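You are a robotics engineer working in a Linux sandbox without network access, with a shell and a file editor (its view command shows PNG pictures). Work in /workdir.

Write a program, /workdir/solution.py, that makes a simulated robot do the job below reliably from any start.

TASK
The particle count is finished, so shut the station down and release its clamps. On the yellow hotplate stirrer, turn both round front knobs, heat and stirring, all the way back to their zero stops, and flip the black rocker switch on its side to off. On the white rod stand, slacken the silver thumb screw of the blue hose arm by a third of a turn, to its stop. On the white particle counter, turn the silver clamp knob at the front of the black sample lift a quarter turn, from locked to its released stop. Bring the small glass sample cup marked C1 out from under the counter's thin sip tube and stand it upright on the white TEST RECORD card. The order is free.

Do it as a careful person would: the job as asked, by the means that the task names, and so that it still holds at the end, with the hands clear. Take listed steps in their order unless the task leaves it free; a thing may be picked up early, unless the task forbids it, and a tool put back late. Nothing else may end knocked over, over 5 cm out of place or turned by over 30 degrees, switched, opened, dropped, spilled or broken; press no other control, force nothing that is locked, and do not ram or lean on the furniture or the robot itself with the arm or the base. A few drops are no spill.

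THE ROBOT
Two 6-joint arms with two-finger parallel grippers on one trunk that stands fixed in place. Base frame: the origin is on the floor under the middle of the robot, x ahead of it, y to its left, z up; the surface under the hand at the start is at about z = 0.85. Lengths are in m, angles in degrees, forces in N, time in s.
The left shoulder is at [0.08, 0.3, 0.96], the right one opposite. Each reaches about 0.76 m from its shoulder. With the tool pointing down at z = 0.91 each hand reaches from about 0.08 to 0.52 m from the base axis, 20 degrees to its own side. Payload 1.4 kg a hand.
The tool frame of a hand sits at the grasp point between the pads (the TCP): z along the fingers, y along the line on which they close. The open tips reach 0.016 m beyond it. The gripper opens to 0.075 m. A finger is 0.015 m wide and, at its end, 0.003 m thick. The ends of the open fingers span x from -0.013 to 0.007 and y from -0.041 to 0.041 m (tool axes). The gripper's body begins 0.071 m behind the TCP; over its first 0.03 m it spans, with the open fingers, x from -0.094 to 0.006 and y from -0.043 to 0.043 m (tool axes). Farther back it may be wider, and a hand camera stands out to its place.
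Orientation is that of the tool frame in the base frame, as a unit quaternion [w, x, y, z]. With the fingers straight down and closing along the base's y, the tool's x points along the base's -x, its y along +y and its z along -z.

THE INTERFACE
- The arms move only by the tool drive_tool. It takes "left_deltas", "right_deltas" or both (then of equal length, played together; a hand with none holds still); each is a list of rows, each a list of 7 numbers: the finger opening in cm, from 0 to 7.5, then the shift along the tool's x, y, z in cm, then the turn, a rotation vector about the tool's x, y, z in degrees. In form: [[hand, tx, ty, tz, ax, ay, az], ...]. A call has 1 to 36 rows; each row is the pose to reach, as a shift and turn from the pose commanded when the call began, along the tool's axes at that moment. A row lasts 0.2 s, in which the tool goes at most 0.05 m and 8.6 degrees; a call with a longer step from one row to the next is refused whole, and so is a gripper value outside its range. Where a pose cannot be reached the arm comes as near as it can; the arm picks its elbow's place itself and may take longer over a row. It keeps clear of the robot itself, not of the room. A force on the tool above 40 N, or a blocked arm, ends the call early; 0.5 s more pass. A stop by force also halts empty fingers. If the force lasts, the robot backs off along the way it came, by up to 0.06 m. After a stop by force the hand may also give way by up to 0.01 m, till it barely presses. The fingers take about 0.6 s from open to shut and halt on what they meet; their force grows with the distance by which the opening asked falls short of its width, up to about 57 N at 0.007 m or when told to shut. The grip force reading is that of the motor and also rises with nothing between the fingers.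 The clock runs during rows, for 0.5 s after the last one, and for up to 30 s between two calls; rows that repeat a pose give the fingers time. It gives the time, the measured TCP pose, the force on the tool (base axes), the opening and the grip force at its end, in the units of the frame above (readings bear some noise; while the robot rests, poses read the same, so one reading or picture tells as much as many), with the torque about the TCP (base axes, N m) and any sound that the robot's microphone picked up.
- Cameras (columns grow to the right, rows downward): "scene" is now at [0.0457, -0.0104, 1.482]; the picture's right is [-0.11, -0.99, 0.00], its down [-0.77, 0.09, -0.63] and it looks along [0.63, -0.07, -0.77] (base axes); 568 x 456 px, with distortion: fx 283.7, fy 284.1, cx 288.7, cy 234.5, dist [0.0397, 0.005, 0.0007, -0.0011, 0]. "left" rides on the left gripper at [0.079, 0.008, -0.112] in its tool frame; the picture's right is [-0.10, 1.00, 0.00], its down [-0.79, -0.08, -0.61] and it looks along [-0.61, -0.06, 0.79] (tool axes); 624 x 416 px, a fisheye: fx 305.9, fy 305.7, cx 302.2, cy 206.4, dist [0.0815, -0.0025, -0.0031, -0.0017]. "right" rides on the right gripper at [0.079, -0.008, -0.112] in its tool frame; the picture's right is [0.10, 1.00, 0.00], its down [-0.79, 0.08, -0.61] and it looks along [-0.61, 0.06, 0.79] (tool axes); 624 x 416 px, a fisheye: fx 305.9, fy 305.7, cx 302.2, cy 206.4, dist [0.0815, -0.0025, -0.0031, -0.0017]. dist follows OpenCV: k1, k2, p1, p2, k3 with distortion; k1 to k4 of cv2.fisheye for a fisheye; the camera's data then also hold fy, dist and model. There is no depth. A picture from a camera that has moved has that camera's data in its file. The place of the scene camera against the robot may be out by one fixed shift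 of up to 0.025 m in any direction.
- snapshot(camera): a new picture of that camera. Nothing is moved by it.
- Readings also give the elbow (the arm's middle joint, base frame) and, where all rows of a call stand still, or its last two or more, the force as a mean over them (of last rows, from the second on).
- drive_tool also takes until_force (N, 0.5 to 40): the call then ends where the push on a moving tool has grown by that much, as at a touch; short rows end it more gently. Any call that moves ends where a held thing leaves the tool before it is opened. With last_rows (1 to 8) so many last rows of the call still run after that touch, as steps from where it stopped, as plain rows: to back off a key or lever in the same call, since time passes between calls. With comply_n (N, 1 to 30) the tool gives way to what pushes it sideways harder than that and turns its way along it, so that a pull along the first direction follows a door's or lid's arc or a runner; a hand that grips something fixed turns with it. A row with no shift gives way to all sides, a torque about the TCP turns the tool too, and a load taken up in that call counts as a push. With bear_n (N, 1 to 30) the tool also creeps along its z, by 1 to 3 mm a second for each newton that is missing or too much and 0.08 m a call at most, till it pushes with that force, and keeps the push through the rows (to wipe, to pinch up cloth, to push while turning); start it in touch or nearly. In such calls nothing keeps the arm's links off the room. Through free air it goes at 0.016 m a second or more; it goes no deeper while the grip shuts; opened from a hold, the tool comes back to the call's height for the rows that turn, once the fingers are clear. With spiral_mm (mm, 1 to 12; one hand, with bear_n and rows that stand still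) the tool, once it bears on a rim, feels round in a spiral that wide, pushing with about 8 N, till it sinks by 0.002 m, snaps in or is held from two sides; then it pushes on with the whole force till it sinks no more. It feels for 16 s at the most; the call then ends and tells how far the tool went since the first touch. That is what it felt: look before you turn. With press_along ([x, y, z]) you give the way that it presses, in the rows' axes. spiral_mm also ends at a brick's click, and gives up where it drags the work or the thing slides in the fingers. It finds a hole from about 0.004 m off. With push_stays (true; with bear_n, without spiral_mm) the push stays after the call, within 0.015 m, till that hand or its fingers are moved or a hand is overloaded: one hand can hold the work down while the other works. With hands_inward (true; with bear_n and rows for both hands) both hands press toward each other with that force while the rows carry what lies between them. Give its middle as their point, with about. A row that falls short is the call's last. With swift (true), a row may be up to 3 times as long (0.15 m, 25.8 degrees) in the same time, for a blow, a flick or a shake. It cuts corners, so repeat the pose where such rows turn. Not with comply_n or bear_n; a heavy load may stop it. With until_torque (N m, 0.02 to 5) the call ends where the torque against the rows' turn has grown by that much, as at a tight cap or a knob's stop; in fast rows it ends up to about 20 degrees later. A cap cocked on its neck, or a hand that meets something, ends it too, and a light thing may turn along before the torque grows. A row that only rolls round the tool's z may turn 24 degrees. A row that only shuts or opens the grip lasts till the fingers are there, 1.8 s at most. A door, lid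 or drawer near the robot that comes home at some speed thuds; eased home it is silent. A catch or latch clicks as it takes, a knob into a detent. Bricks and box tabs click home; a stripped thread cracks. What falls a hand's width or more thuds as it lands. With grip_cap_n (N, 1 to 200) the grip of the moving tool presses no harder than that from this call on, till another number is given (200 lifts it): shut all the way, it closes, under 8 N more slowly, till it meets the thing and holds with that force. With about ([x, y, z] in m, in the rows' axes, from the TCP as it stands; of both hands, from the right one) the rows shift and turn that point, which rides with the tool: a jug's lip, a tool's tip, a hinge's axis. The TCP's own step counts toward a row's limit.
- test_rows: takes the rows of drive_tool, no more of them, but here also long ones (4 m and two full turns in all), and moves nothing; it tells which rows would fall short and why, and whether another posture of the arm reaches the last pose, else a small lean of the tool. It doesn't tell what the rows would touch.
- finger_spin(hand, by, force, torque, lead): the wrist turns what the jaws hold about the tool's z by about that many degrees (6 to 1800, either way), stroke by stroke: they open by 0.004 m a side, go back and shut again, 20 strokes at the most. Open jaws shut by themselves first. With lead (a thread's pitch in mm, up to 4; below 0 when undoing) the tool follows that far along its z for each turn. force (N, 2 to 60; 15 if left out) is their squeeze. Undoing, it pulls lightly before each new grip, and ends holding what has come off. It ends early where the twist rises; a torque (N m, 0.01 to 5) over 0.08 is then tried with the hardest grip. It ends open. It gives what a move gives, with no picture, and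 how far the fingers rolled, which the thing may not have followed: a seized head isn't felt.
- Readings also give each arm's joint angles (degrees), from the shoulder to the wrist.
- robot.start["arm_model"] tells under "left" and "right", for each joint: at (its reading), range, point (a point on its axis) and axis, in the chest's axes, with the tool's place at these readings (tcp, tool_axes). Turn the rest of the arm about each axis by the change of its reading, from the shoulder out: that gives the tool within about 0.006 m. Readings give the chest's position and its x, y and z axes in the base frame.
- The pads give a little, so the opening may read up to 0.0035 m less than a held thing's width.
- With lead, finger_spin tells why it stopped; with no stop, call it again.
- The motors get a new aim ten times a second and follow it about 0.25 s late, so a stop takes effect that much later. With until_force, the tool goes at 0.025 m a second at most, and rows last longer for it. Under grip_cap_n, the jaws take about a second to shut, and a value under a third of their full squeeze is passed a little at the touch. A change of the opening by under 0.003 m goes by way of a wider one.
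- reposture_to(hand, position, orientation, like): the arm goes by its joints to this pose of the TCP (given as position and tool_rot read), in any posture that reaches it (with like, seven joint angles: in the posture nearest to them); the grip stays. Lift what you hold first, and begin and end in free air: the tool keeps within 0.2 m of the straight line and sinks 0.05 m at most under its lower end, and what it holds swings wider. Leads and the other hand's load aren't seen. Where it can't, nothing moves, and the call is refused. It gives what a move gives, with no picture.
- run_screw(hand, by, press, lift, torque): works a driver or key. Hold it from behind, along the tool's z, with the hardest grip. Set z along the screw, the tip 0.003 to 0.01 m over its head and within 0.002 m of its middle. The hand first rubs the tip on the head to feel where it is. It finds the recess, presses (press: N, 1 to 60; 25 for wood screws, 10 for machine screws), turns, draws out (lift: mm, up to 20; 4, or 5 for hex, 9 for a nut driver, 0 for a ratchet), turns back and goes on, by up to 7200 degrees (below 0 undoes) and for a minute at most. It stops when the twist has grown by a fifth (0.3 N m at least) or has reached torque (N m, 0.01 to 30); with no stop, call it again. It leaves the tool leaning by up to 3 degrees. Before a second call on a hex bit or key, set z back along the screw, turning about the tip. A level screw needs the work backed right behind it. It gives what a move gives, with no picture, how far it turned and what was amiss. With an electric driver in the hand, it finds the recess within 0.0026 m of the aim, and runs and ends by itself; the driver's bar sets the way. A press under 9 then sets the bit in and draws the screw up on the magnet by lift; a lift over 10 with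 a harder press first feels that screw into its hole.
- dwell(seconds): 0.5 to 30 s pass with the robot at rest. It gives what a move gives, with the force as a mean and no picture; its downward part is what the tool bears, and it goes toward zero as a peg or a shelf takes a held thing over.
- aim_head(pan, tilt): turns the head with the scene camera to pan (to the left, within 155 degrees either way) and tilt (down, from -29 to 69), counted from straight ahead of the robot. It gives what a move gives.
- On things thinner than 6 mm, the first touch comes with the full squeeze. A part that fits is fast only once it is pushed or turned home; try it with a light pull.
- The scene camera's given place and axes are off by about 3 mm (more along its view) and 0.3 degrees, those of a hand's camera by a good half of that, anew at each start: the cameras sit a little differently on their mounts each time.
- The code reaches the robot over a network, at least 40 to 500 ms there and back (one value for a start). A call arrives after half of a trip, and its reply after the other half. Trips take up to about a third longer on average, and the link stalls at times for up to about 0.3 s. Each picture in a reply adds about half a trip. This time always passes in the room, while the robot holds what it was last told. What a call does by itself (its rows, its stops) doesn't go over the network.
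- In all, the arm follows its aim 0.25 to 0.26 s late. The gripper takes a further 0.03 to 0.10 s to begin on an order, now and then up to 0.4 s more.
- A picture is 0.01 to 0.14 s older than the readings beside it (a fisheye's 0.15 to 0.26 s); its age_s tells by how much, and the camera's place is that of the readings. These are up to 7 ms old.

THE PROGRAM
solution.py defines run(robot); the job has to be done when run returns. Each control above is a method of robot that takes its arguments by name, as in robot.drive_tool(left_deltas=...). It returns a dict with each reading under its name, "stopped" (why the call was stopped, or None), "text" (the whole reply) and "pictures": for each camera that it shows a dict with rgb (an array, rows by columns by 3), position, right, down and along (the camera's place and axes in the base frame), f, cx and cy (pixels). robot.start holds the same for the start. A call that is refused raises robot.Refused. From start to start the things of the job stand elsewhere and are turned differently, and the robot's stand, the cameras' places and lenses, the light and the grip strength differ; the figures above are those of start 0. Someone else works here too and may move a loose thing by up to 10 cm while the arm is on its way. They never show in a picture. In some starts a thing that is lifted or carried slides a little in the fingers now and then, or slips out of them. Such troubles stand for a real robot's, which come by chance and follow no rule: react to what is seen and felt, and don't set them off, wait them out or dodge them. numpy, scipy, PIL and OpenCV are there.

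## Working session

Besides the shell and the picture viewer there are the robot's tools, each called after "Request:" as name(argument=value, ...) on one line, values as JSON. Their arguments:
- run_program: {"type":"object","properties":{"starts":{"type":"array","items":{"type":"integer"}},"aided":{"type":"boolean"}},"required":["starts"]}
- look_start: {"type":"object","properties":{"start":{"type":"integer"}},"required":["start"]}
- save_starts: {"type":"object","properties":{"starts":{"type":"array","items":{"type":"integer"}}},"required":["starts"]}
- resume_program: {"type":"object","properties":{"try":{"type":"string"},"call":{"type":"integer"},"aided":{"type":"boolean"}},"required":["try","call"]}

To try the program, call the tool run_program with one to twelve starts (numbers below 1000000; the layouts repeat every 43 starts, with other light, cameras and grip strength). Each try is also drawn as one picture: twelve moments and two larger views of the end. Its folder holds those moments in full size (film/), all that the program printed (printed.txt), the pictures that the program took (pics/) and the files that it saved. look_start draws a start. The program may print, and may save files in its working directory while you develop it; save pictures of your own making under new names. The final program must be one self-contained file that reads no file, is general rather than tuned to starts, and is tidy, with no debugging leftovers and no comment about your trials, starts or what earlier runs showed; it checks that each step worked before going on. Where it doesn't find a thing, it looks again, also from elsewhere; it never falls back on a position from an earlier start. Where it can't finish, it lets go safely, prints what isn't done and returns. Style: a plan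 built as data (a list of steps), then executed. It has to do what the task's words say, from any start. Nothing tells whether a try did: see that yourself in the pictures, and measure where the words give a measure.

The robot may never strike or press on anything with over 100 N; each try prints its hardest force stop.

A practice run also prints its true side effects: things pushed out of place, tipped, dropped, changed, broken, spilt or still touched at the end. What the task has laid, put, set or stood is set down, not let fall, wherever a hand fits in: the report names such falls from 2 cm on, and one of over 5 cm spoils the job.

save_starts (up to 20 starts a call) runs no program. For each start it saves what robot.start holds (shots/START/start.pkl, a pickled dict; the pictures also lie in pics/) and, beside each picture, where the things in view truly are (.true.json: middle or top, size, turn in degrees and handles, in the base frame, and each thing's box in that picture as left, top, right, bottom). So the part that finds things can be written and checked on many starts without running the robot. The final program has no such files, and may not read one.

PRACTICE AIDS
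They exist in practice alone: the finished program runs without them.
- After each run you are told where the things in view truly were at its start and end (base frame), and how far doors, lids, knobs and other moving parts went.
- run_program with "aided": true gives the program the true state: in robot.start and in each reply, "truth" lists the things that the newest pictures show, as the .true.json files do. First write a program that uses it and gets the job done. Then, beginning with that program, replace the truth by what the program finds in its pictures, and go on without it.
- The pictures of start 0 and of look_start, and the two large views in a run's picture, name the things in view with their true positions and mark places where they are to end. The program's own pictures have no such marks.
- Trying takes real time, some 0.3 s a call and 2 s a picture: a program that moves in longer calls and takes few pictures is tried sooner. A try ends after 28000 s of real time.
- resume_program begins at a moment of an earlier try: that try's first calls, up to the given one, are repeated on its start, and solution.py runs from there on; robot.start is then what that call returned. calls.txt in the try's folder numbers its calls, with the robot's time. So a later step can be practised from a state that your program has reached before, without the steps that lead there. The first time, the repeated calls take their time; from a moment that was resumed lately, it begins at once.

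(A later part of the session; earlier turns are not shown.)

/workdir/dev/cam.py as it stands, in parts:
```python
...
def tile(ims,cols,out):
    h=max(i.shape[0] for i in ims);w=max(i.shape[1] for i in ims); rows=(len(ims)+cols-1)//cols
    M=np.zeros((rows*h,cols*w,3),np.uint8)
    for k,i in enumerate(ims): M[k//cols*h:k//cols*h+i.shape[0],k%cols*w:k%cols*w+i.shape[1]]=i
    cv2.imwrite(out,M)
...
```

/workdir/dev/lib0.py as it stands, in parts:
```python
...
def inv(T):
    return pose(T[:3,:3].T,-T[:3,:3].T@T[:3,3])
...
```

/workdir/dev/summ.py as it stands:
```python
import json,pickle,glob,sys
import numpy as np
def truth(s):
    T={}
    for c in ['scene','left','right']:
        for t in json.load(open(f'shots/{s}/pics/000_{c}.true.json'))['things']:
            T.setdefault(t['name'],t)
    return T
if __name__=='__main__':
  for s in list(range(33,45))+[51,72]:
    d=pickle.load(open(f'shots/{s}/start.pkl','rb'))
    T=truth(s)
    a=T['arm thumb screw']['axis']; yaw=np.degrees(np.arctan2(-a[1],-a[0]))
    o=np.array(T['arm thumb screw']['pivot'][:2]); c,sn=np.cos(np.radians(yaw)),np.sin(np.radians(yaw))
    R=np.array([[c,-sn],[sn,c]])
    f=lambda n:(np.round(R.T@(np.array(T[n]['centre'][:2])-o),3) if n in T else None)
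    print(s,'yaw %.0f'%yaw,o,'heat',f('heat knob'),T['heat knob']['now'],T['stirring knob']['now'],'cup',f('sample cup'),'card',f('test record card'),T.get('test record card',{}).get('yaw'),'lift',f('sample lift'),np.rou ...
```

```bash
cd /workdir; mkdir -p src; cat > src/a_geom.py <<'E'
"""Shut down the particle-count station.

The head camera finds the three devices, the cup and the card. Each thing is
then measured again with a hand camera, by fitting a model of its edges, just
before the hand works on it. Every step checks its own result.
"""
from dataclasses import dataclass, field

import cv2
import numpy as np
from scipy.ndimage import map_coordinates
from scipy.spatial.transform import Rotation

# ---------------------------------------------------------------- geometry

X, Y, Z = np.eye(3)
SIDES = ("left", "right")
BENCH_Z = 0.85


class Trouble(Exception):
    """A step cannot go on as planned."""


def unit(v):
    v = np.asarray(v, float)
    return v / (np.linalg.norm(v, axis=-1, keepdims=True) + 1e-12)


def shift(*offset):
    """Transform for a shift, given as x, y, z or as one vector (or many)."""
    offset = np.asarray(offset if len(offset) == 3 else offset[0], float)
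    T = np.tile(np.eye(4), offset.shape[:-1] + (1, 1))
    T[..., :3, 3] = offset
    return T


def turn(axis, degrees=1.0):
    """Transform(s) for a turn about an axis; turn(v) takes v as a rotation vector."""
    vector = np.asarray(degrees, float)[..., None] * np.asarray(axis, float)
    T = shift(np.zeros_like(vector))
    matrix = Rotation.from_rotvec(vector.reshape(-1, 3), degrees=True).as_matrix()
    T[..., :3, :3] = matrix.reshape(vector.shape + (3,))
    return T


def inverse(T):
    return np.linalg.inv(T)


def rotvec(T):
    """Rotation vector of a transform, in degrees."""
    return Rotation.from_matrix(T[..., :3, :3]).as_rotvec(degrees=True)


def carry(T, points):
    """Points, given in frame T, in the frame that T is given in."""
    return np.asarray(points, float) @ np.swapaxes(T[..., :3, :3], -1, -2) + (
        T[..., None, :3, 3] if T.ndim > 2 else T[:3, 3])


def heading(T):
    return np.degrees(np.arctan2(T[1, 0], T[0, 0]))


def on_bench(x, y, yaw=0.0):
    return shift(x, y, BENCH_Z) @ turn(Z, yaw)


def aim(pitch, yaw=0.0, roll=0.0):
    """Tool orientation: fingers ahead, pitched down, yawed left, then rolled."""
    return turn(Z, yaw) @ turn(Y, 90 + np.asarray(pitch, float)) @ turn(Z, roll)


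def drawn_back(T, distance):
    return T @ shift(0, 0, -distance)


def between(A, B, step=0.03, angle=6.0):
    """Poses along the straight way from A (left out) to B."""
    vector = rotvec(inverse(A) @ B)
    offset = B[:3, 3] - A[:3, 3]
    count = int(max(np.linalg.norm(offset) / step, np.linalg.norm(vector) / angle)) + 1
    parts = np.arange(1, count + 1) / count
    return shift(parts[:, None] * offset) @ A @ turn(vector, parts)


def wrap(degrees, period=360.0):
    return (degrees + period / 2) % period - period / 2


def grid(*axes):
    """All combinations of the given values, one flat array for each axis."""
    return [a.ravel() for a in np.meshgrid(*axes, indexing="ij")]


E
cat > src/b_arm.py <<'E'
# ---------------------------------------------------------------- arm model

UPPER_ARM, FOREARM, WRIST_LINK, FOREARM_BEND = 0.264, 0.2522, 0.074, 13.76
WRIST_TO_TCP = np.array([0.044, 0.0, 0.1657])
ARM_BASE = {"left": np.array([0.06, 0.3, 0.96]), "right": np.array([0.06, -0.3, 0.96])}
SHOULDER_OFFSET = 0.02
JOINT_LOW = np.array([-120.0, -60.0, 26.0, -85.0, -84.0, -115.0])
JOINT_HIGH = np.array([120.0, 110.0, 168.0, 85.0, 84.0, 115.0])
FULL_OPENING = 0.075
TIP_Z = 0.015


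def arm_frames(side, q):
    """Shoulder, elbow, forearm end, wrist and tool frames for joint angles q."""
    q = np.asarray(q, float)
    shoulder = shift(ARM_BASE[side]) @ turn(Z, q[..., 0]) @ shift(SHOULDER_OFFSET, 0, 0)
    elbow = shoulder @ turn(Y, q[..., 1]) @ shift(0, 0, UPPER_ARM)
    end = elbow @ turn(Y, q[..., 2] - FOREARM_BEND) @ shift(0, 0, FOREARM)
    wrist = end @ turn(Y, q[..., 3] + FOREARM_BEND) @ shift(0, 0, WRIST_LINK)
    tool = wrist @ turn(X, q[..., 4]) @ turn(Z, q[..., 5]) @ shift(WRIST_TO_TCP)
    return shoulder, elbow, end, wrist, tool


def solve_joints(side, T):
    """Elbow-up joint angles for tool poses; a pose out of reach gets a straight elbow."""
    wrist = T[..., :3, 3] - T[..., :3, :3] @ WRIST_TO_TCP - ARM_BASE[side]
    yaw = np.degrees(np.arctan2(wrist[..., 1], wrist[..., 0]))
    local = turn(Z, -yaw) @ T
    sway = np.degrees(np.arcsin(np.clip(-local[..., 1, 2], -1, 1)))
    pitch = wrap(np.degrees(np.arctan2(local[..., 0, 2], local[..., 2, 2])) - 120) + 120
    roll = np.degrees(np.arctan2(local[..., 1, 0], local[..., 1, 1]))
    out = (np.hypot(wrist[..., 0], wrist[..., 1]) - SHOULDER_OFFSET
           - WRIST_LINK * np.sin(np.radians(pitch)))
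    up = wrist[..., 2] - WRIST_LINK * np.cos(np.radians(pitch))
    cosine = (out ** 2 + up ** 2 - UPPER_ARM ** 2 - FOREARM ** 2) / (2 * UPPER_ARM * FOREARM)
    bend = np.arccos(np.clip(cosine, -1, 1))
    shoulder = np.degrees(np.arctan2(out, up) - np.arctan2(
        FOREARM * np.sin(bend), UPPER_ARM + FOREARM * np.cos(bend)))
    elbow = np.degrees(bend) + FOREARM_BEND
    return np.stack([yaw, shoulder, elbow, pitch - shoulder - elbow, sway, roll], -1)


def joint_room(q):
    """Degrees to the nearest joint limit; below zero where the pose is out of range."""
    return np.minimum(q - JOINT_LOW, JOINT_HIGH - q).min(-1)


def hand_balls(opening):
    """Balls (x, y, z, radius) that cover the hand, in the tool frame."""
    balls = []
    for x, out, z, radius in [
            (-0.003, 0.002, 0.012, 0.003), (0.003, 0.002, 0.012, 0.003),
            (-0.012, 0.003, 0.001, 0.005), (0.003, 0.003, 0.001, 0.005),
            (-0.023, 0.005, -0.012, 0.008), (0.003, 0.005, -0.012, 0.008),
            (-0.038, 0.008, -0.027, 0.012), (-0.017, 0.008, -0.027, 0.012),
            (0.003, 0.008, -0.027, 0.012), (0.002, 0.012, -0.048, 0.018),
            (-0.028, 0.012, -0.048, 0.018), (-0.057, 0.012, -0.048, 0.018),
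            (-0.082, 0.012, -0.052, 0.018)]:
        balls += [(x, sign * (opening / 2 + out), z, radius) for sign in (-1, 1)]
    balls += [(x, y, -0.075, 0.022) for x in (-0.08, -0.044, -0.008) for y in (-0.03, 0, 0.03)]
    balls += [(-0.044, 0, z, 0.038) for z in (-0.1, -0.135, -0.17)]
    balls += [(-0.082, 0, -0.095, 0.022), (0.01, 0, -0.12, 0.016), (0.045, 0, -0.12, 0.016),
              (0.086, 0, -0.12, 0.026)]
    return np.array(balls)


def arm_balls(side, q, opening):
    """Centres (poses, balls, 3) and radii of the balls that cover a whole arm."""
    shoulder, elbow, end, wrist, tool = arm_frames(side, np.reshape(q, (-1, 6)))
    hand = hand_balls(opening)
    forearm = [(-0.05 * np.sin(np.pi * min(t * 1.6, 1 - t / 2)), 0, t * FOREARM)
               for t in np.linspace(0, 1, 6)]
    upper_arm = [(0, 0, -t * UPPER_ARM) for t in (0.25, 0.5, 0.75)]
    centres = [carry(tool, hand[:, :3]), carry(wrist, [(-0.055, 0, 0), (-0.04, 0, -0.055)]),
               carry(elbow @ turn(Y, np.reshape(q, (-1, 6))[:, 2] - FOREARM_BEND), forearm),
               carry(elbow, upper_arm)]
    radii = np.r_[hand[:, 3], 0.047, 0.05, np.full(9, 0.055)]
    return np.concatenate(centres, 1), radii


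@dataclass
class Solid:
    """A box about the origin of its frame, widened in x and y by a radius."""
    name: str
    frame: np.ndarray
    half: np.ndarray
    radius: float = 0.0

    def placed(self, T):
        return Solid(self.name, T @ self.frame, self.half, self.radius)

    def distance(self, points):
        d = np.abs((points - self.frame[:3, 3]) @ self.frame[:3, :3]) - self.half
        flat = (np.hypot(np.maximum(d[..., 0], 0), np.maximum(d[..., 1], 0))
                + np.minimum(np.maximum(d[..., 0], d[..., 1]), 0) - self.radius)
        return (np.hypot(np.maximum(flat, 0), np.maximum(d[..., 2], 0))
                + np.minimum(np.maximum(flat, d[..., 2]), 0))


def box(name, xs, ys, zs, radius=0.0, frame=np.eye(4)):
    low, high = np.array([xs, ys, zs], float).T
    return Solid(name, frame @ shift((low + high) / 2), (high - low) / 2, radius)


def post(name, x, y, zs, radius, frame=np.eye(4)):
    return box(name, (x, x), (y, y), zs, radius, frame)


E
cat > dev/feas.py <<'E'
import sys; sys.path.insert(0,'dev')
exec(open('src/a_geom.py').read()); exec(open('src/b_arm.py').read())
from summ import truth
np.set_printoptions(precision=3,suppress=True,linewidth=170)
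H=shift(-0.117,0.157,0)@turn(Z,2.7); PANEL=shift(0,0,0.043)@turn(Y,-27.3)
sol=[box('bench',(-0.315,0.5),(-2,2),(-0.05,0)),box('head',(-0.1,0.3),(-0.425,-0.19),(0.282,0.445)),box('body',(0.03,0.3),(-0.425,-0.19),(0,0.3)),box('body',(-0.045,0.1),(-0.425,-0.3),(0,0.3)),
box('kbd',(-0.23,-0.05),(-0.95,-0.49),(0,0.037)),box('mon',(0.0,0.2),(-1.1,-0.58),(0,0.45)),post('col',-0.085,-0.386,(0,0.3),0.018),box('plat',(-0.118,-0.064),(-0.356,-0.246),(0,0.024),0.015),post('tube',-0.09,-0.287,(0.067,0.13),0.003),box('tube',(-0.09,-0.08),(-0.33,-0.287),(0.12,0.3),0.003),
post('rod',0.012,-0.02,(0,0.72),0.0065),box('base',(-0.0375,0.2075),(-0.115,0.035),(0,0.024)),post('beaker',0.056,0.174,(0.1,0.26),0.055),box('hose',(0.005,0.03),(0.015,0.16),(0.23,0.35))]
sol+=[s.placed(H) for s in[box('panel',(-0.032,0.07),(-0.102,0.102),(-0.02,0),0,PANEL),box('hp',(0.055,0.33),(-0.102,0.102),(0,0.07)),box('top',(0.1,0.3),(-0.093,0.093),(0,0.1))]]
def clear(side,T,op,S):
    q=solve_joints(side,T); c,r=arm_balls(side,q,op)
    return np.min([(s.distance(c)-r).min(1) for s in S],0),q
def runs(ok,q6):
    best=(0,0); n=len(ok)
    for i in range(n):
        k=0
        while k<n and ok[(i+k)%n]: k+=1
        if k>best[0]: best=(k,i)
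    return best
th=np.arange(-180,180,5.)
def rotary(St,K,dia,extra,leans,cz=0.007):
    S=[s.placed(St) for s in sol+extra]; out=[]
    for side in SIDES:
        o=[]
        for ph in leans:
            T=St@K@turn(Z,th)@turn(Y,ph)@shift(0,0,-cz)
            c,q=clear(side,T,dia,S); c2,q2=clear(side,drawn_back(T,0.04),dia+0.02,S); c3,_=clear(side,T,dia+0.016,S)
            ok=(c>0)&(c2>0)&(c3>0)&(joint_room(q)>3)&(joint_room(q2)>0)
            k,i=runs(ok,q[:,5])
            if k>1: o.append('%d:%d@%d'%(ph,(k-1)*5,th[i]))
        out.append(side[0].upper()+' '+' '.join(o))
    return ' | '.join(out)
if __name__=='__main__':
  seen=set()
  for s in range(43):
    T=truth(s); a=T['arm thumb screw']['axis']; yaw=np.degrees(np.arctan2(-a[1],-a[0])); o=T['arm thumb screw']['pivot'][:2]
    if tuple(o) in seen: continue
    seen.add(tuple(o)); St=on_bench(*o,yaw); print('==',s,o,round(yaw))
    W=sys.argv[1]
    if 'h' in W: print('  heat ',rotary(St,H@PANEL@shift(0,0.042,0.012)@turn(Y,180),0.034,[post('k',0,-0.042,(0,0.018),0.017,H@PANEL)],[0,-15,-30,15,30]))
    if 'k' in W: print('  stir ',rotary(St,H@PANEL@shift(0,-0.042,0.012)@turn(Y,180),0.034,[post('k',0,0.042,(0,0.018),0.017,H@PANEL)],[0,-15,-30,15,30]))
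    if 's' in W:
      for z in(0.302,0.234): print('  screw',rotary(St,shift(-0.015,0,z)@aim(0),0.024,[box('boss',(0,0.024),(-0.033,0.015),(z-0.012,z+0.017))],[0,-15,-30,15,30]))
    if 'c' in W: print('  clamp',rotary(St,shift(-0.129,-0.386,0.052)@aim(0),0.038,[],[0,15,30,45,-15,-30,-45]))
E
python3 dev/feas.py hks
```

```text
== 0 [0.67, -0.008] 0
  heat  L 0:230@-100 -15:215@-90 -30:200@-80 15:100@-105 30:55@-105 | R 
  stir  L 0:230@-90 -15:215@-80 -30:200@-70 15:65@-95 30:30@105 | R -30:115@-95 30:10@75
  screw L 0:220@-110 -15:220@-105 -30:210@-95 15:80@-110 30:55@-110 | R 0:220@-110 -15:220@-115 -30:215@-115 15:85@25 30:60@50
  screw L 0:220@-110 -15:220@-105 -30:110@5 15:115@-110 30:75@-110 | R 0:220@-110 -15:220@-115 -30:100@-115 15:135@-25 30:80@30
== 1 [0.503, -0.727] -45
  heat  L  | R 0:230@-135 -15:215@-130 -30:200@-125 15:60@35 30:30@-135
  stir  L  | R 0:225@-125 -15:215@-120 -30:200@-115 15:80@-130 30:55@55
  screw L  | R 0:220@-110 -15:220@-110 -30:210@-105 15:220@-110 30:70@35
  screw L  | R 0:220@-110 -15:220@-110 -30:60@-105 15:220@-110 30:210@-105
== 2 [0.62, -0.208] 0
  heat  L 0:230@-75 -15:215@-65 -30:200@-55 15:50@-80 30:40@-85 | R 0:225@-145 -15:220@-145 -30:200@-135 15:60@25 30:20@-135
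  stir  L 0:5@-65 -15:130@-20 -30:155@-30 15:15@-70 | R 0:230@-140 -15:220@-135 -30:195@-125 15:100@-5 30:55@45
  screw L 15:15@-115 30:25@-115 | R 0:220@-110 -15:215@-110 -30:100@-110 15:215@-105 30:205@-100
  screw L -30:15@65 15:45@-115 30:40@-115 | R 0:220@-110 -15:215@-110 -30:60@-110 15:215@-105 30:205@-100
== 3 [0.72, -0.058] 0
  heat  L 0:230@-95 -15:215@-85 -30:205@-80 15:50@-100 30:35@-100 | R 
  stir  L 0:35@-85 -15:220@-80 -30:180@-60 15:30@-90 30:5@130 | R -30:110@-85 30:5@85
  screw L 0:20@-110 -30:65@25 15:30@-110 30:20@-110 | R 0:220@-110 -15:215@-110 -30:210@-110 15:70@40 30:40@70
  screw L 0:75@-110 -15:205@-90 -30:110@5 15:55@-110 30:40@-110 | R 0:220@-110 -15:215@-110 -30:210@-110 15:110@0 30:65@45
== 4 [0.62, 0.092] 0
  heat  L 0:230@-110 -15:220@-105 -30:200@-95 15:240@-115 30:80@-120 | R 
  stir  L 0:230@-100 -15:215@-90 -30:195@-80 15:240@-105 30:65@70 | R 
  screw L 0:220@-110 -15:215@-105 -30:105@5 15:215@-110 30:95@-110 | R 0:120@-10 -15:220@-115 -30:165@-115 15:80@35 30:60@55
  screw L 0:220@-110 -15:215@-105 -30:65@45 15:215@-110 30:210@-110 | R 0:220@-110 -15:220@-115 -30:105@-115 15:105@10 30:80@35
== 5 [0.77, 0.042] 0
  heat  L 0:60@-105 -15:220@-100 -30:200@-90 15:35@-110 30:25@-110 | R 
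  stir  L 0:25@-95 -15:205@-85 -30:175@-70 15:20@-100 30:10@120 | R 
  screw L 0:30@-110 -30:90@5 15:20@-110 | R 
  screw L 0:95@-110 -15:215@-105 -30:130@-20 15:50@-110 30:25@-110 | R 
== 7 [0.67, -0.058] 0
  heat  L 0:225@-90 -15:215@-85 -30:200@-75 15:75@-95 30:50@-100 | R -30:80@-80
  stir  L 0:230@-85 -15:215@-75 -30:200@-65 15:50@-90 30:15@120 | R 0:10@70 -15:130@-100 -30:155@-115 15:20@65 30:15@70
  screw L 0:95@-110 -15:220@-105 -30:155@-40 15:60@-110 30:50@-115 | R 0:220@-110 -15:215@-110 -30:210@-110 15:110@0 30:65@45
  screw L 0:220@-110 -15:220@-105 -30:205@-90 15:90@-110 30:70@-115 | R 0:220@-110 -15:215@-110 -30:85@-110 15:215@-105 30:90@20
== 8 [0.67, -0.358] 0
  heat  L -30:10@40 | R 0:230@-130 -15:220@-125 -30:200@-115 15:90@15 30:45@-130
  stir  L  | R 0:230@-120 -15:220@-115 -30:200@-105 15:235@-120 30:55@60
  screw L  | R 0:220@-110 -15:220@-110 -30:210@-105 15:215@-110 30:80@-105
  screw L  | R 0:220@-110 -15:220@-110 -30:60@-105 15:215@-110 30:210@-105
== 9 [0.72, -0.008] 0
  heat  L 0:230@-100 -15:220@-95 -30:205@-85 15:60@-105 30:40@-105 | R 
  stir  L 0:70@-90 -15:220@-85 -30:200@-75 15:40@-95 30:15@120 | R -30:45@-55
  screw L 0:75@-110 -15:215@-105 -30:145@-30 15:50@-110 30:30@-110 | R 0:90@20 -15:215@-110 -30:170@-115 15:55@55 30:35@75
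  screw L 0:155@-110 -15:215@-105 -30:200@-85 15:75@-110 30:50@-110 | R 0:220@-110 -15:215@-110 -30:210@-115 15:85@25 30:55@55
== 10 [0.77, -0.008] 0
  heat  L 0:45@-100 -15:220@-95 -30:190@-80 15:30@-105 30:25@-105 | R 
  stir  L 0:5@-90 -15:120@-40 -30:155@-55 15:15@-95 30:5@130 | R 
  screw L  | R -30:20@-65 15:5@105
  screw L 0:35@-110 -30:70@30 15:30@-110 30:5@-110 | R 0:55@55 -30:95@-110 15:40@70 30:15@95
== 11 [0.62, -0.008] 0
  heat  L 0:230@-95 -15:220@-90 -30:200@-80 15:235@-100 30:75@-105 | R -30:60@-75
  stir  L 0:230@-85 -15:220@-80 -30:195@-65 15:100@-90 30:35@100 | R 0:5@65 -15:120@-100 -30:155@-120 15:15@60 30:20@60
  screw L 0:220@-110 -15:220@-105 -30:130@-15 15:115@-110 30:75@-110 | R 0:220@-110 -15:220@-115 -30:125@-115 15:125@-15 30:75@35
  screw L 0:220@-110 -15:220@-105 -30:85@30 15:215@-110 30:95@-110 | R 0:220@-110 -15:220@-115 -30:80@-115 15:215@-105 30:105@5
== 13 [0.72, 0.042] 0
  heat  L 0:230@-105 -15:220@-100 -30:200@-90 15:65@-110 30:40@-110 | R 
  stir  L 0:225@-95 -15:220@-90 -30:200@-80 15:50@-100 30:30@105 | R 
  screw L 0:220@-110 -15:215@-105 -30:200@-90 15:65@-110 30:40@-110 | R 0:40@70 -30:100@-105 15:35@75 30:25@85
  screw L 0:220@-110 -15:215@-105 -30:210@-100 15:100@-110 30:60@-110 | R 0:95@15 -15:220@-115 -30:125@-115 15:60@50 30:45@65
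== 14 [0.77, -0.058] 0
  heat  L 0:25@-95 -15:200@-80 -30:170@-65 15:25@-100 30:20@-100 | R 
  stir  L -30:130@-40 15:5@-90 | R -30:10@-35
  screw L  | R 0:45@65 -15:140@-75 -30:115@-100 15:25@85 30:5@105
  screw L  | R 0:115@-5 -15:215@-110 -30:160@-110 15:55@55 30:30@80
== 19 [0.72, 0.092] 0
  heat  L 0:230@-110 -15:220@-105 -30:200@-95 15:65@-115 30:40@-115 | R 
  stir  L 0:225@-100 -15:215@-95 -30:200@-85 15:55@-105 30:35@95 | R 
  screw L 0:220@-110 -15:215@-105 -30:210@-100 15:80@-110 30:45@-110 | R 15:5@105
  screw L 0:220@-110 -15:215@-105 -30:210@-100 15:215@-110 30:70@-110 | R 0:30@80 -30:60@-100 15:35@75 30:30@85
== 24 [0.67, 0.142] 0
  heat  L 0:225@-115 -15:215@-110 -30:205@-105 15:235@-120 30:55@-120 | R 
  stir  L 0:230@-105 -15:215@-100 -30:200@-90 15:235@-110 30:50@75 | R 
  screw L 0:220@-110 -15:215@-105 -30:210@-100 15:215@-110 30:75@-110 | R 15:25@90 30:25@90
  screw L 0:220@-110 -15:215@-105 -30:75@35 15:215@-110 30:130@-110 | R 0:50@60 -30:75@-110 15:55@60 30:45@70
== 27 [0.72, -0.108] 0
  heat  L 0:65@-90 -15:215@-80 -30:195@-70 15:40@-95 30:30@-95 | R -30:80@-75
  stir  L -15:100@-20 -30:150@-40 15:15@-85 | R -15:85@-70 -30:150@-105 15:15@75 30:10@80
  screw L  | R 0:220@-110 -15:215@-110 -30:210@-110 15:85@25 30:45@65
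  screw L 15:30@-115 30:25@-115 | R 0:220@-110 -15:215@-110 -30:210@-110 15:215@-105 30:70@40
== 29 [0.67, 0.242] 0
  heat  L 0:230@-130 -15:220@-125 -30:200@-115 15:90@15 30:45@-130 | R 
  stir  L 0:230@-120 -15:220@-115 -30:200@-105 15:235@-120 30:55@60 | R 
  screw L 0:220@-110 -15:220@-110 -30:210@-105 15:215@-110 30:80@-105 | R 
  screw L 0:220@-110 -15:220@-110 -30:60@-105 15:215@-110 30:210@-105 | R 
== 34 [0.77, -0.158] 0
  heat  L -30:125@-35 30:5@-90 | R -30:65@-60
  stir  L -30:25@20 | R -30:125@-85 30:10@90
  screw L  | R 0:220@-110 -15:215@-110 -30:210@-110 15:45@65 30:15@90
  screw L  | R 0:220@-110 -15:215@-110 -30:215@-110 15:90@20 30:35@70
```

```bash
cd /workdir && ls -la . src dev view runs && cat src/a_geom.py src/b_arm.py
```

```text
.:
total 44
drwxr-xr-x  9 agent agent 4096 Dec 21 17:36 .
drwxr-xr-x 22 root  root  4096 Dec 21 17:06 ..
drwxr-xr-x  2 agent agent 4096 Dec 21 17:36 dev
drwxr-xr-x  2 agent agent 4096 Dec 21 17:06 pics
drwxr-xr-x  6 agent agent 4096 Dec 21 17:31 runs
drwxr-xr-x 49 agent agent 4096 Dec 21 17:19 shots
-rw-r--r--  1 agent agent 7339 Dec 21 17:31 solution.py
drwxr-xr-x  2 agent agent 4096 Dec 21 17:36 src
drwxr-xr-x  3 agent agent 4096 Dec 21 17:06 start0
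drwxr-xr-x  2 agent agent 4096 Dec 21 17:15 view

dev:
total 96
drwxr-xr-x 2 agent agent 4096 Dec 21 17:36 .
drwxr-xr-x 9 agent agent 4096 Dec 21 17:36 ..
-rw-r--r-- 1 agent agent 1513 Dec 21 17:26 ba.py
-rw-r--r-- 1 agent agent 3709 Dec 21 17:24 cam.py
-rw-r--r-- 1 agent agent  894 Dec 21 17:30 ct_T.pkl
-rw-r--r-- 1 agent agent 1222 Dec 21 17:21 e1.py
-rw-r--r-- 1 agent agent 1504 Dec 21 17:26 e2.py
-rw-r--r-- 1 agent agent 3078 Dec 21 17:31 e3.py
-rw-r--r-- 1 agent agent 2935 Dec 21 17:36 feas.py
-rw-r--r-- 1 agent agent  770 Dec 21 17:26 hp_T.pkl
-rw-r--r-- 1 agent agent 4261 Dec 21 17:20 lib0.py
-rw-r--r-- 1 agent agent  811 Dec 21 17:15 mont.py
-rw-r--r-- 1 agent agent 1514 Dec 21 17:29 st_T.pkl
-rw-r--r-- 1 agent agent  950 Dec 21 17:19 summ.py
-rw-r--r-- 1 agent agent  479 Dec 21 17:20 t1.py
-rw-r--r-- 1 agent agent  379 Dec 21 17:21 t2.py
-rw-r--r-- 1 agent agent  955 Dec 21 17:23 t3.py
-rw-r--r-- 1 agent agent  317 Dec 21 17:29 t4.py
-rw-r--r-- 1 agent agent 1990 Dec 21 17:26 t5.py
-rw-r--r-- 1 agent agent 1391 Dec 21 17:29 t6.py
-rw-r--r-- 1 agent agent 1851 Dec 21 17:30 t7.py
-rw-r--r-- 1 agent agent 1259 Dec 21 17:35 t8.py
-rw-r--r-- 1 agent agent 1353 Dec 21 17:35 t9.py

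runs:
total 24
drwxr-xr-x 6 agent agent 4096 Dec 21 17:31 .
drwxr-xr-x 9 agent agent 4096 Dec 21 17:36 ..
drwxr-xr-x 3 agent agent 4096 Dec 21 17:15 003_start4
drwxr-xr-x 4 agent agent 4096 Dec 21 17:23 005_start4
drwxr-xr-x 4 agent agent 4096 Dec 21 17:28 006_start4
drwxr-xr-x 4 agent agent 4096 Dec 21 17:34 007_start4

src:
total 20
drwxr-xr-x 2 agent agent 4096 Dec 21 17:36 .
drwxr-xr-x 9 agent agent 4096 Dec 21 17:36 ..
-rw-r--r-- 1 agent agent 2863 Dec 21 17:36 a_geom.py
-rw-r--r-- 1 agent agent 5110 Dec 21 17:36 b_arm.py

view:
total 3188
drwxr-xr-x 2 agent agent    4096 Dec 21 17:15 .
drwxr-xr-x 9 agent agent    4096 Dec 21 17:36 ..
-rw-r--r-- 1 agent agent 1218708 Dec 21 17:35 a.png
-rw-r--r-- 1 agent agent 2034501 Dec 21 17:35 b.png
"""Shut down the particle-count station.

The head camera finds the three devices, the cup and the card. Each thing is
then measured again with a hand camera, by fitting a model of its edges, just
before the hand works on it. Every step checks its own result.
"""
from dataclasses import dataclass, field

import cv2
import numpy as np
from scipy.ndimage import map_coordinates
from scipy.spatial.transform import Rotation

# ---------------------------------------------------------------- geometry

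X, Y, Z = np.eye(3)
SIDES = ("left", "right")
BENCH_Z = 0.85


class Trouble(Exception):
    """A step cannot go on as planned."""


def unit(v):
    v = np.asarray(v, float)
    return v / (np.linalg.norm(v, axis=-1, keepdims=True) + 1e-12)


def shift(*offset):
    """Transform for a shift, given as x, y, z or as one vector (or many)."""
    offset = np.asarray(offset if len(offset) == 3 else offset[0], float)
    T = np.tile(np.eye(4), offset.shape[:-1] + (1, 1))
    T[..., :3, 3] = offset
    return T


def turn(axis, degrees=1.0):
    """Transform(s) for a turn about an axis; turn(v) takes v as a rotation vector."""
    vector = np.asarray(degrees, float)[..., None] * np.asarray(axis, float)
    T = shift(np.zeros_like(vector))
    matrix = Rotation.from_rotvec(vector.reshape(-1, 3), degrees=True).as_matrix()
    T[..., :3, :3] = matrix.reshape(vector.shape + (3,))
    return T


def inverse(T):
    return np.linalg.inv(T)


def rotvec(T):
    """Rotation vector of a transform, in degrees."""
    return Rotation.from_matrix(T[..., :3, :3]).as_rotvec(degrees=True)


def carry(T, points):
    """Points, given in frame T, in the frame that T is given in."""
    return np.asarray(points, float) @ np.swapaxes(T[..., :3, :3], -1, -2) + (
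        T[..., None, :3, 3] if T.ndim > 2 else T[:3, 3])


def heading(T):
    return np.degrees(np.arctan2(T[1, 0], T[0, 0]))


def on_bench(x, y, yaw=0.0):
    return shift(x, y, BENCH_Z) @ turn(Z, yaw)


def aim(pitch, yaw=0.0, roll=0.0):
    """Tool orientation: fingers ahead, pitched down, yawed left, then rolled."""
    return turn(Z, yaw) @ turn(Y, 90 + np.asarray(pitch, float)) @ turn(Z, roll)


def drawn_back(T, distance):
    return T @ shift(0, 0, -distance)


def between(A, B, step=0.03, angle=6.0):
    """Poses along the straight way from A (left out) to B."""
    vector = rotvec(inverse(A) @ B)
    offset = B[:3, 3] - A[:3, 3]
    count = int(max(np.linalg.norm(offset) / step, np.linalg.norm(vector) / angle)) + 1
    parts = np.arange(1, count + 1) / count
    return shift(parts[:, None] * offset) @ A @ turn(vector, parts)


def wrap(degrees, period=360.0):
    return (degrees + period / 2) % period - period / 2


def grid(*axes):
    """All combinations of the given values, one flat array for each axis."""
    return [a.ravel() for a in np.meshgrid(*axes, indexing="ij")]


# ---------------------------------------------------------------- arm model

UPPER_ARM, FOREARM, WRIST_LINK, FOREARM_BEND = 0.264, 0.2522, 0.074, 13.76
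WRIST_TO_TCP = np.array([0.044, 0.0, 0.1657])
ARM_BASE = {"left": np.array([0.06, 0.3, 0.96]), "right": np.array([0.06, -0.3, 0.96])}
SHOULDER_OFFSET = 0.02
JOINT_LOW = np.array([-120.0, -60.0, 26.0, -85.0, -84.0, -115.0])
JOINT_HIGH = np.array([120.0, 110.0, 168.0, 85.0, 84.0, 115.0])
FULL_OPENING = 0.075
TIP_Z = 0.015


def arm_frames(side, q):
    """Shoulder, elbow, forearm end, wrist and tool frames for joint angles q."""
    q = np.asarray(q, float)
    shoulder = shift(ARM_BASE[side]) @ turn(Z, q[..., 0]) @ shift(SHOULDER_OFFSET, 0, 0)
    elbow = shoulder @ turn(Y, q[..., 1]) @ shift(0, 0, UPPER_ARM)
    end = elbow @ turn(Y, q[..., 2] - FOREARM_BEND) @ shift(0, 0, FOREARM)
    wrist = end @ turn(Y, q[..., 3] + FOREARM_BEND) @ shift(0, 0, WRIST_LINK)
    tool = wrist @ turn(X, q[..., 4]) @ turn(Z, q[..., 5]) @ shift(WRIST_TO_TCP)
    return shoulder, elbow, end, wrist, tool


def solve_joints(side, T):
    """Elbow-up joint angles for tool poses; a pose out of reach gets a straight elbow."""
    wrist = T[..., :3, 3] - T[..., :3, :3] @ WRIST_TO_TCP - ARM_BASE[side]
    yaw = np.degrees(np.arctan2(wrist[..., 1], wrist[..., 0]))
    local = turn(Z, -yaw) @ T
    sway = np.degrees(np.arcsin(np.clip(-local[..., 1, 2], -1, 1)))
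    pitch = wrap(np.degrees(np.arctan2(local[..., 0, 2], local[..., 2, 2])) - 120) + 120
    roll = np.degrees(np.arctan2(local[..., 1, 0], local[..., 1, 1]))
    out = (np.hypot(wrist[..., 0], wrist[..., 1]) - SHOULDER_OFFSET
           - WRIST_LINK * np.sin(np.radians(pitch)))
    up = wrist[..., 2] - WRIST_LINK * np.cos(np.radians(pitch))
    cosine = (out ** 2 + up ** 2 - UPPER_ARM ** 2 - FOREARM ** 2) / (2 * UPPER_ARM * FOREARM)
    bend = np.arccos(np.clip(cosine, -1, 1))
    shoulder = np.degrees(np.arctan2(out, up) - np.arctan2(
        FOREARM * np.sin(bend), UPPER_ARM + FOREARM * np.cos(bend)))
    elbow = np.degrees(bend) + FOREARM_BEND
    return np.stack([yaw, shoulder, elbow, pitch - shoulder - elbow, sway, roll], -1)


def joint_room(q):
    """Degrees to the nearest joint limit; below zero where the pose is out of range."""
    return np.minimum(q - JOINT_LOW, JOINT_HIGH - q).min(-1)


def hand_balls(opening):
    """Balls (x, y, z, radius) that cover the hand, in the tool frame."""
    balls = []
    for x, out, z, radius in [
            (-0.003, 0.002, 0.012, 0.003), (0.003, 0.002, 0.012, 0.003),
            (-0.012, 0.003, 0.001, 0.005), (0.003, 0.003, 0.001, 0.005),
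            (-0.023, 0.005, -0.012, 0.008), (0.003, 0.005, -0.012, 0.008),
            (-0.038, 0.008, -0.027, 0.012), (-0.017, 0.008, -0.027, 0.012),
            (0.003, 0.008, -0.027, 0.012), (0.002, 0.012, -0.048, 0.018),
            (-0.028, 0.012, -0.048, 0.018), (-0.057, 0.012, -0.048, 0.018),
            (-0.082, 0.012, -0.052, 0.018)]:
        balls += [(x, sign * (opening / 2 + out), z, radius) for sign in (-1, 1)]
    balls += [(x, y, -0.075, 0.022) for x in (-0.08, -0.044, -0.008) for y in (-0.03, 0, 0.03)]
    balls += [(-0.044, 0, z, 0.038) for z in (-0.1, -0.135, -0.17)]
    balls += [(-0.082, 0, -0.095, 0.022), (0.01, 0, -0.12, 0.016), (0.045, 0, -0.12, 0.016),
              (0.086, 0, -0.12, 0.026)]
    return np.array(balls)


def arm_balls(side, q, opening):
    """Centres (poses, balls, 3) and radii of the balls that cover a whole arm."""
    shoulder, elbow, end, wrist, tool = arm_frames(side, np.reshape(q, (-1, 6)))
    hand = hand_balls(opening)
    forearm = [(-0.05 * np.sin(np.pi * min(t * 1.6, 1 - t / 2)), 0, t * FOREARM)
               for t in np.linspace(0, 1, 6)]
    upper_arm = [(0, 0, -t * UPPER_ARM) for t in (0.25, 0.5, 0.75)]
    centres = [carry(tool, hand[:, :3]), carry(wrist, [(-0.055, 0, 0), (-0.04, 0, -0.055)]),
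               carry(elbow @ turn(Y, np.reshape(q, (-1, 6))[:, 2] - FOREARM_BEND), forearm),
               carry(elbow, upper_arm)]
    radii = np.r_[hand[:, 3], 0.047, 0.05, np.full(9, 0.055)]
    return np.concatenate(centres, 1), radii


@dataclass
class Solid:
    """A box about the origin of its frame, widened in x and y by a radius."""
    name: str
    frame: np.ndarray
    half: np.ndarray
    radius: float = 0.0

    def placed(self, T):
        return Solid(self.name, T @ self.frame, self.half, self.radius)

    def distance(self, points):
        d = np.abs((points - self.frame[:3, 3]) @ self.frame[:3, :3]) - self.half
        flat = (np.hypot(np.maximum(d[..., 0], 0), np.maximum(d[..., 1], 0))
                + np.minimum(np.maximum(d[..., 0], d[..., 1]), 0) - self.radius)
        return (np.hypot(np.maximum(flat, 0), np.maximum(d[..., 2], 0))
                + np.minimum(np.maximum(flat, d[..., 2]), 0))


def box(name, xs, ys, zs, radius=0.0, frame=np.eye(4)):
    low, high = np.array([xs, ys, zs], float).T
    return Solid(name, frame @ shift((low + high) / 2), (high - low) / 2, radius)


def post(name, x, y, zs, radius, frame=np.eye(4)):
    return box(name, (x, x), (y, y), zs, radius, frame)
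```

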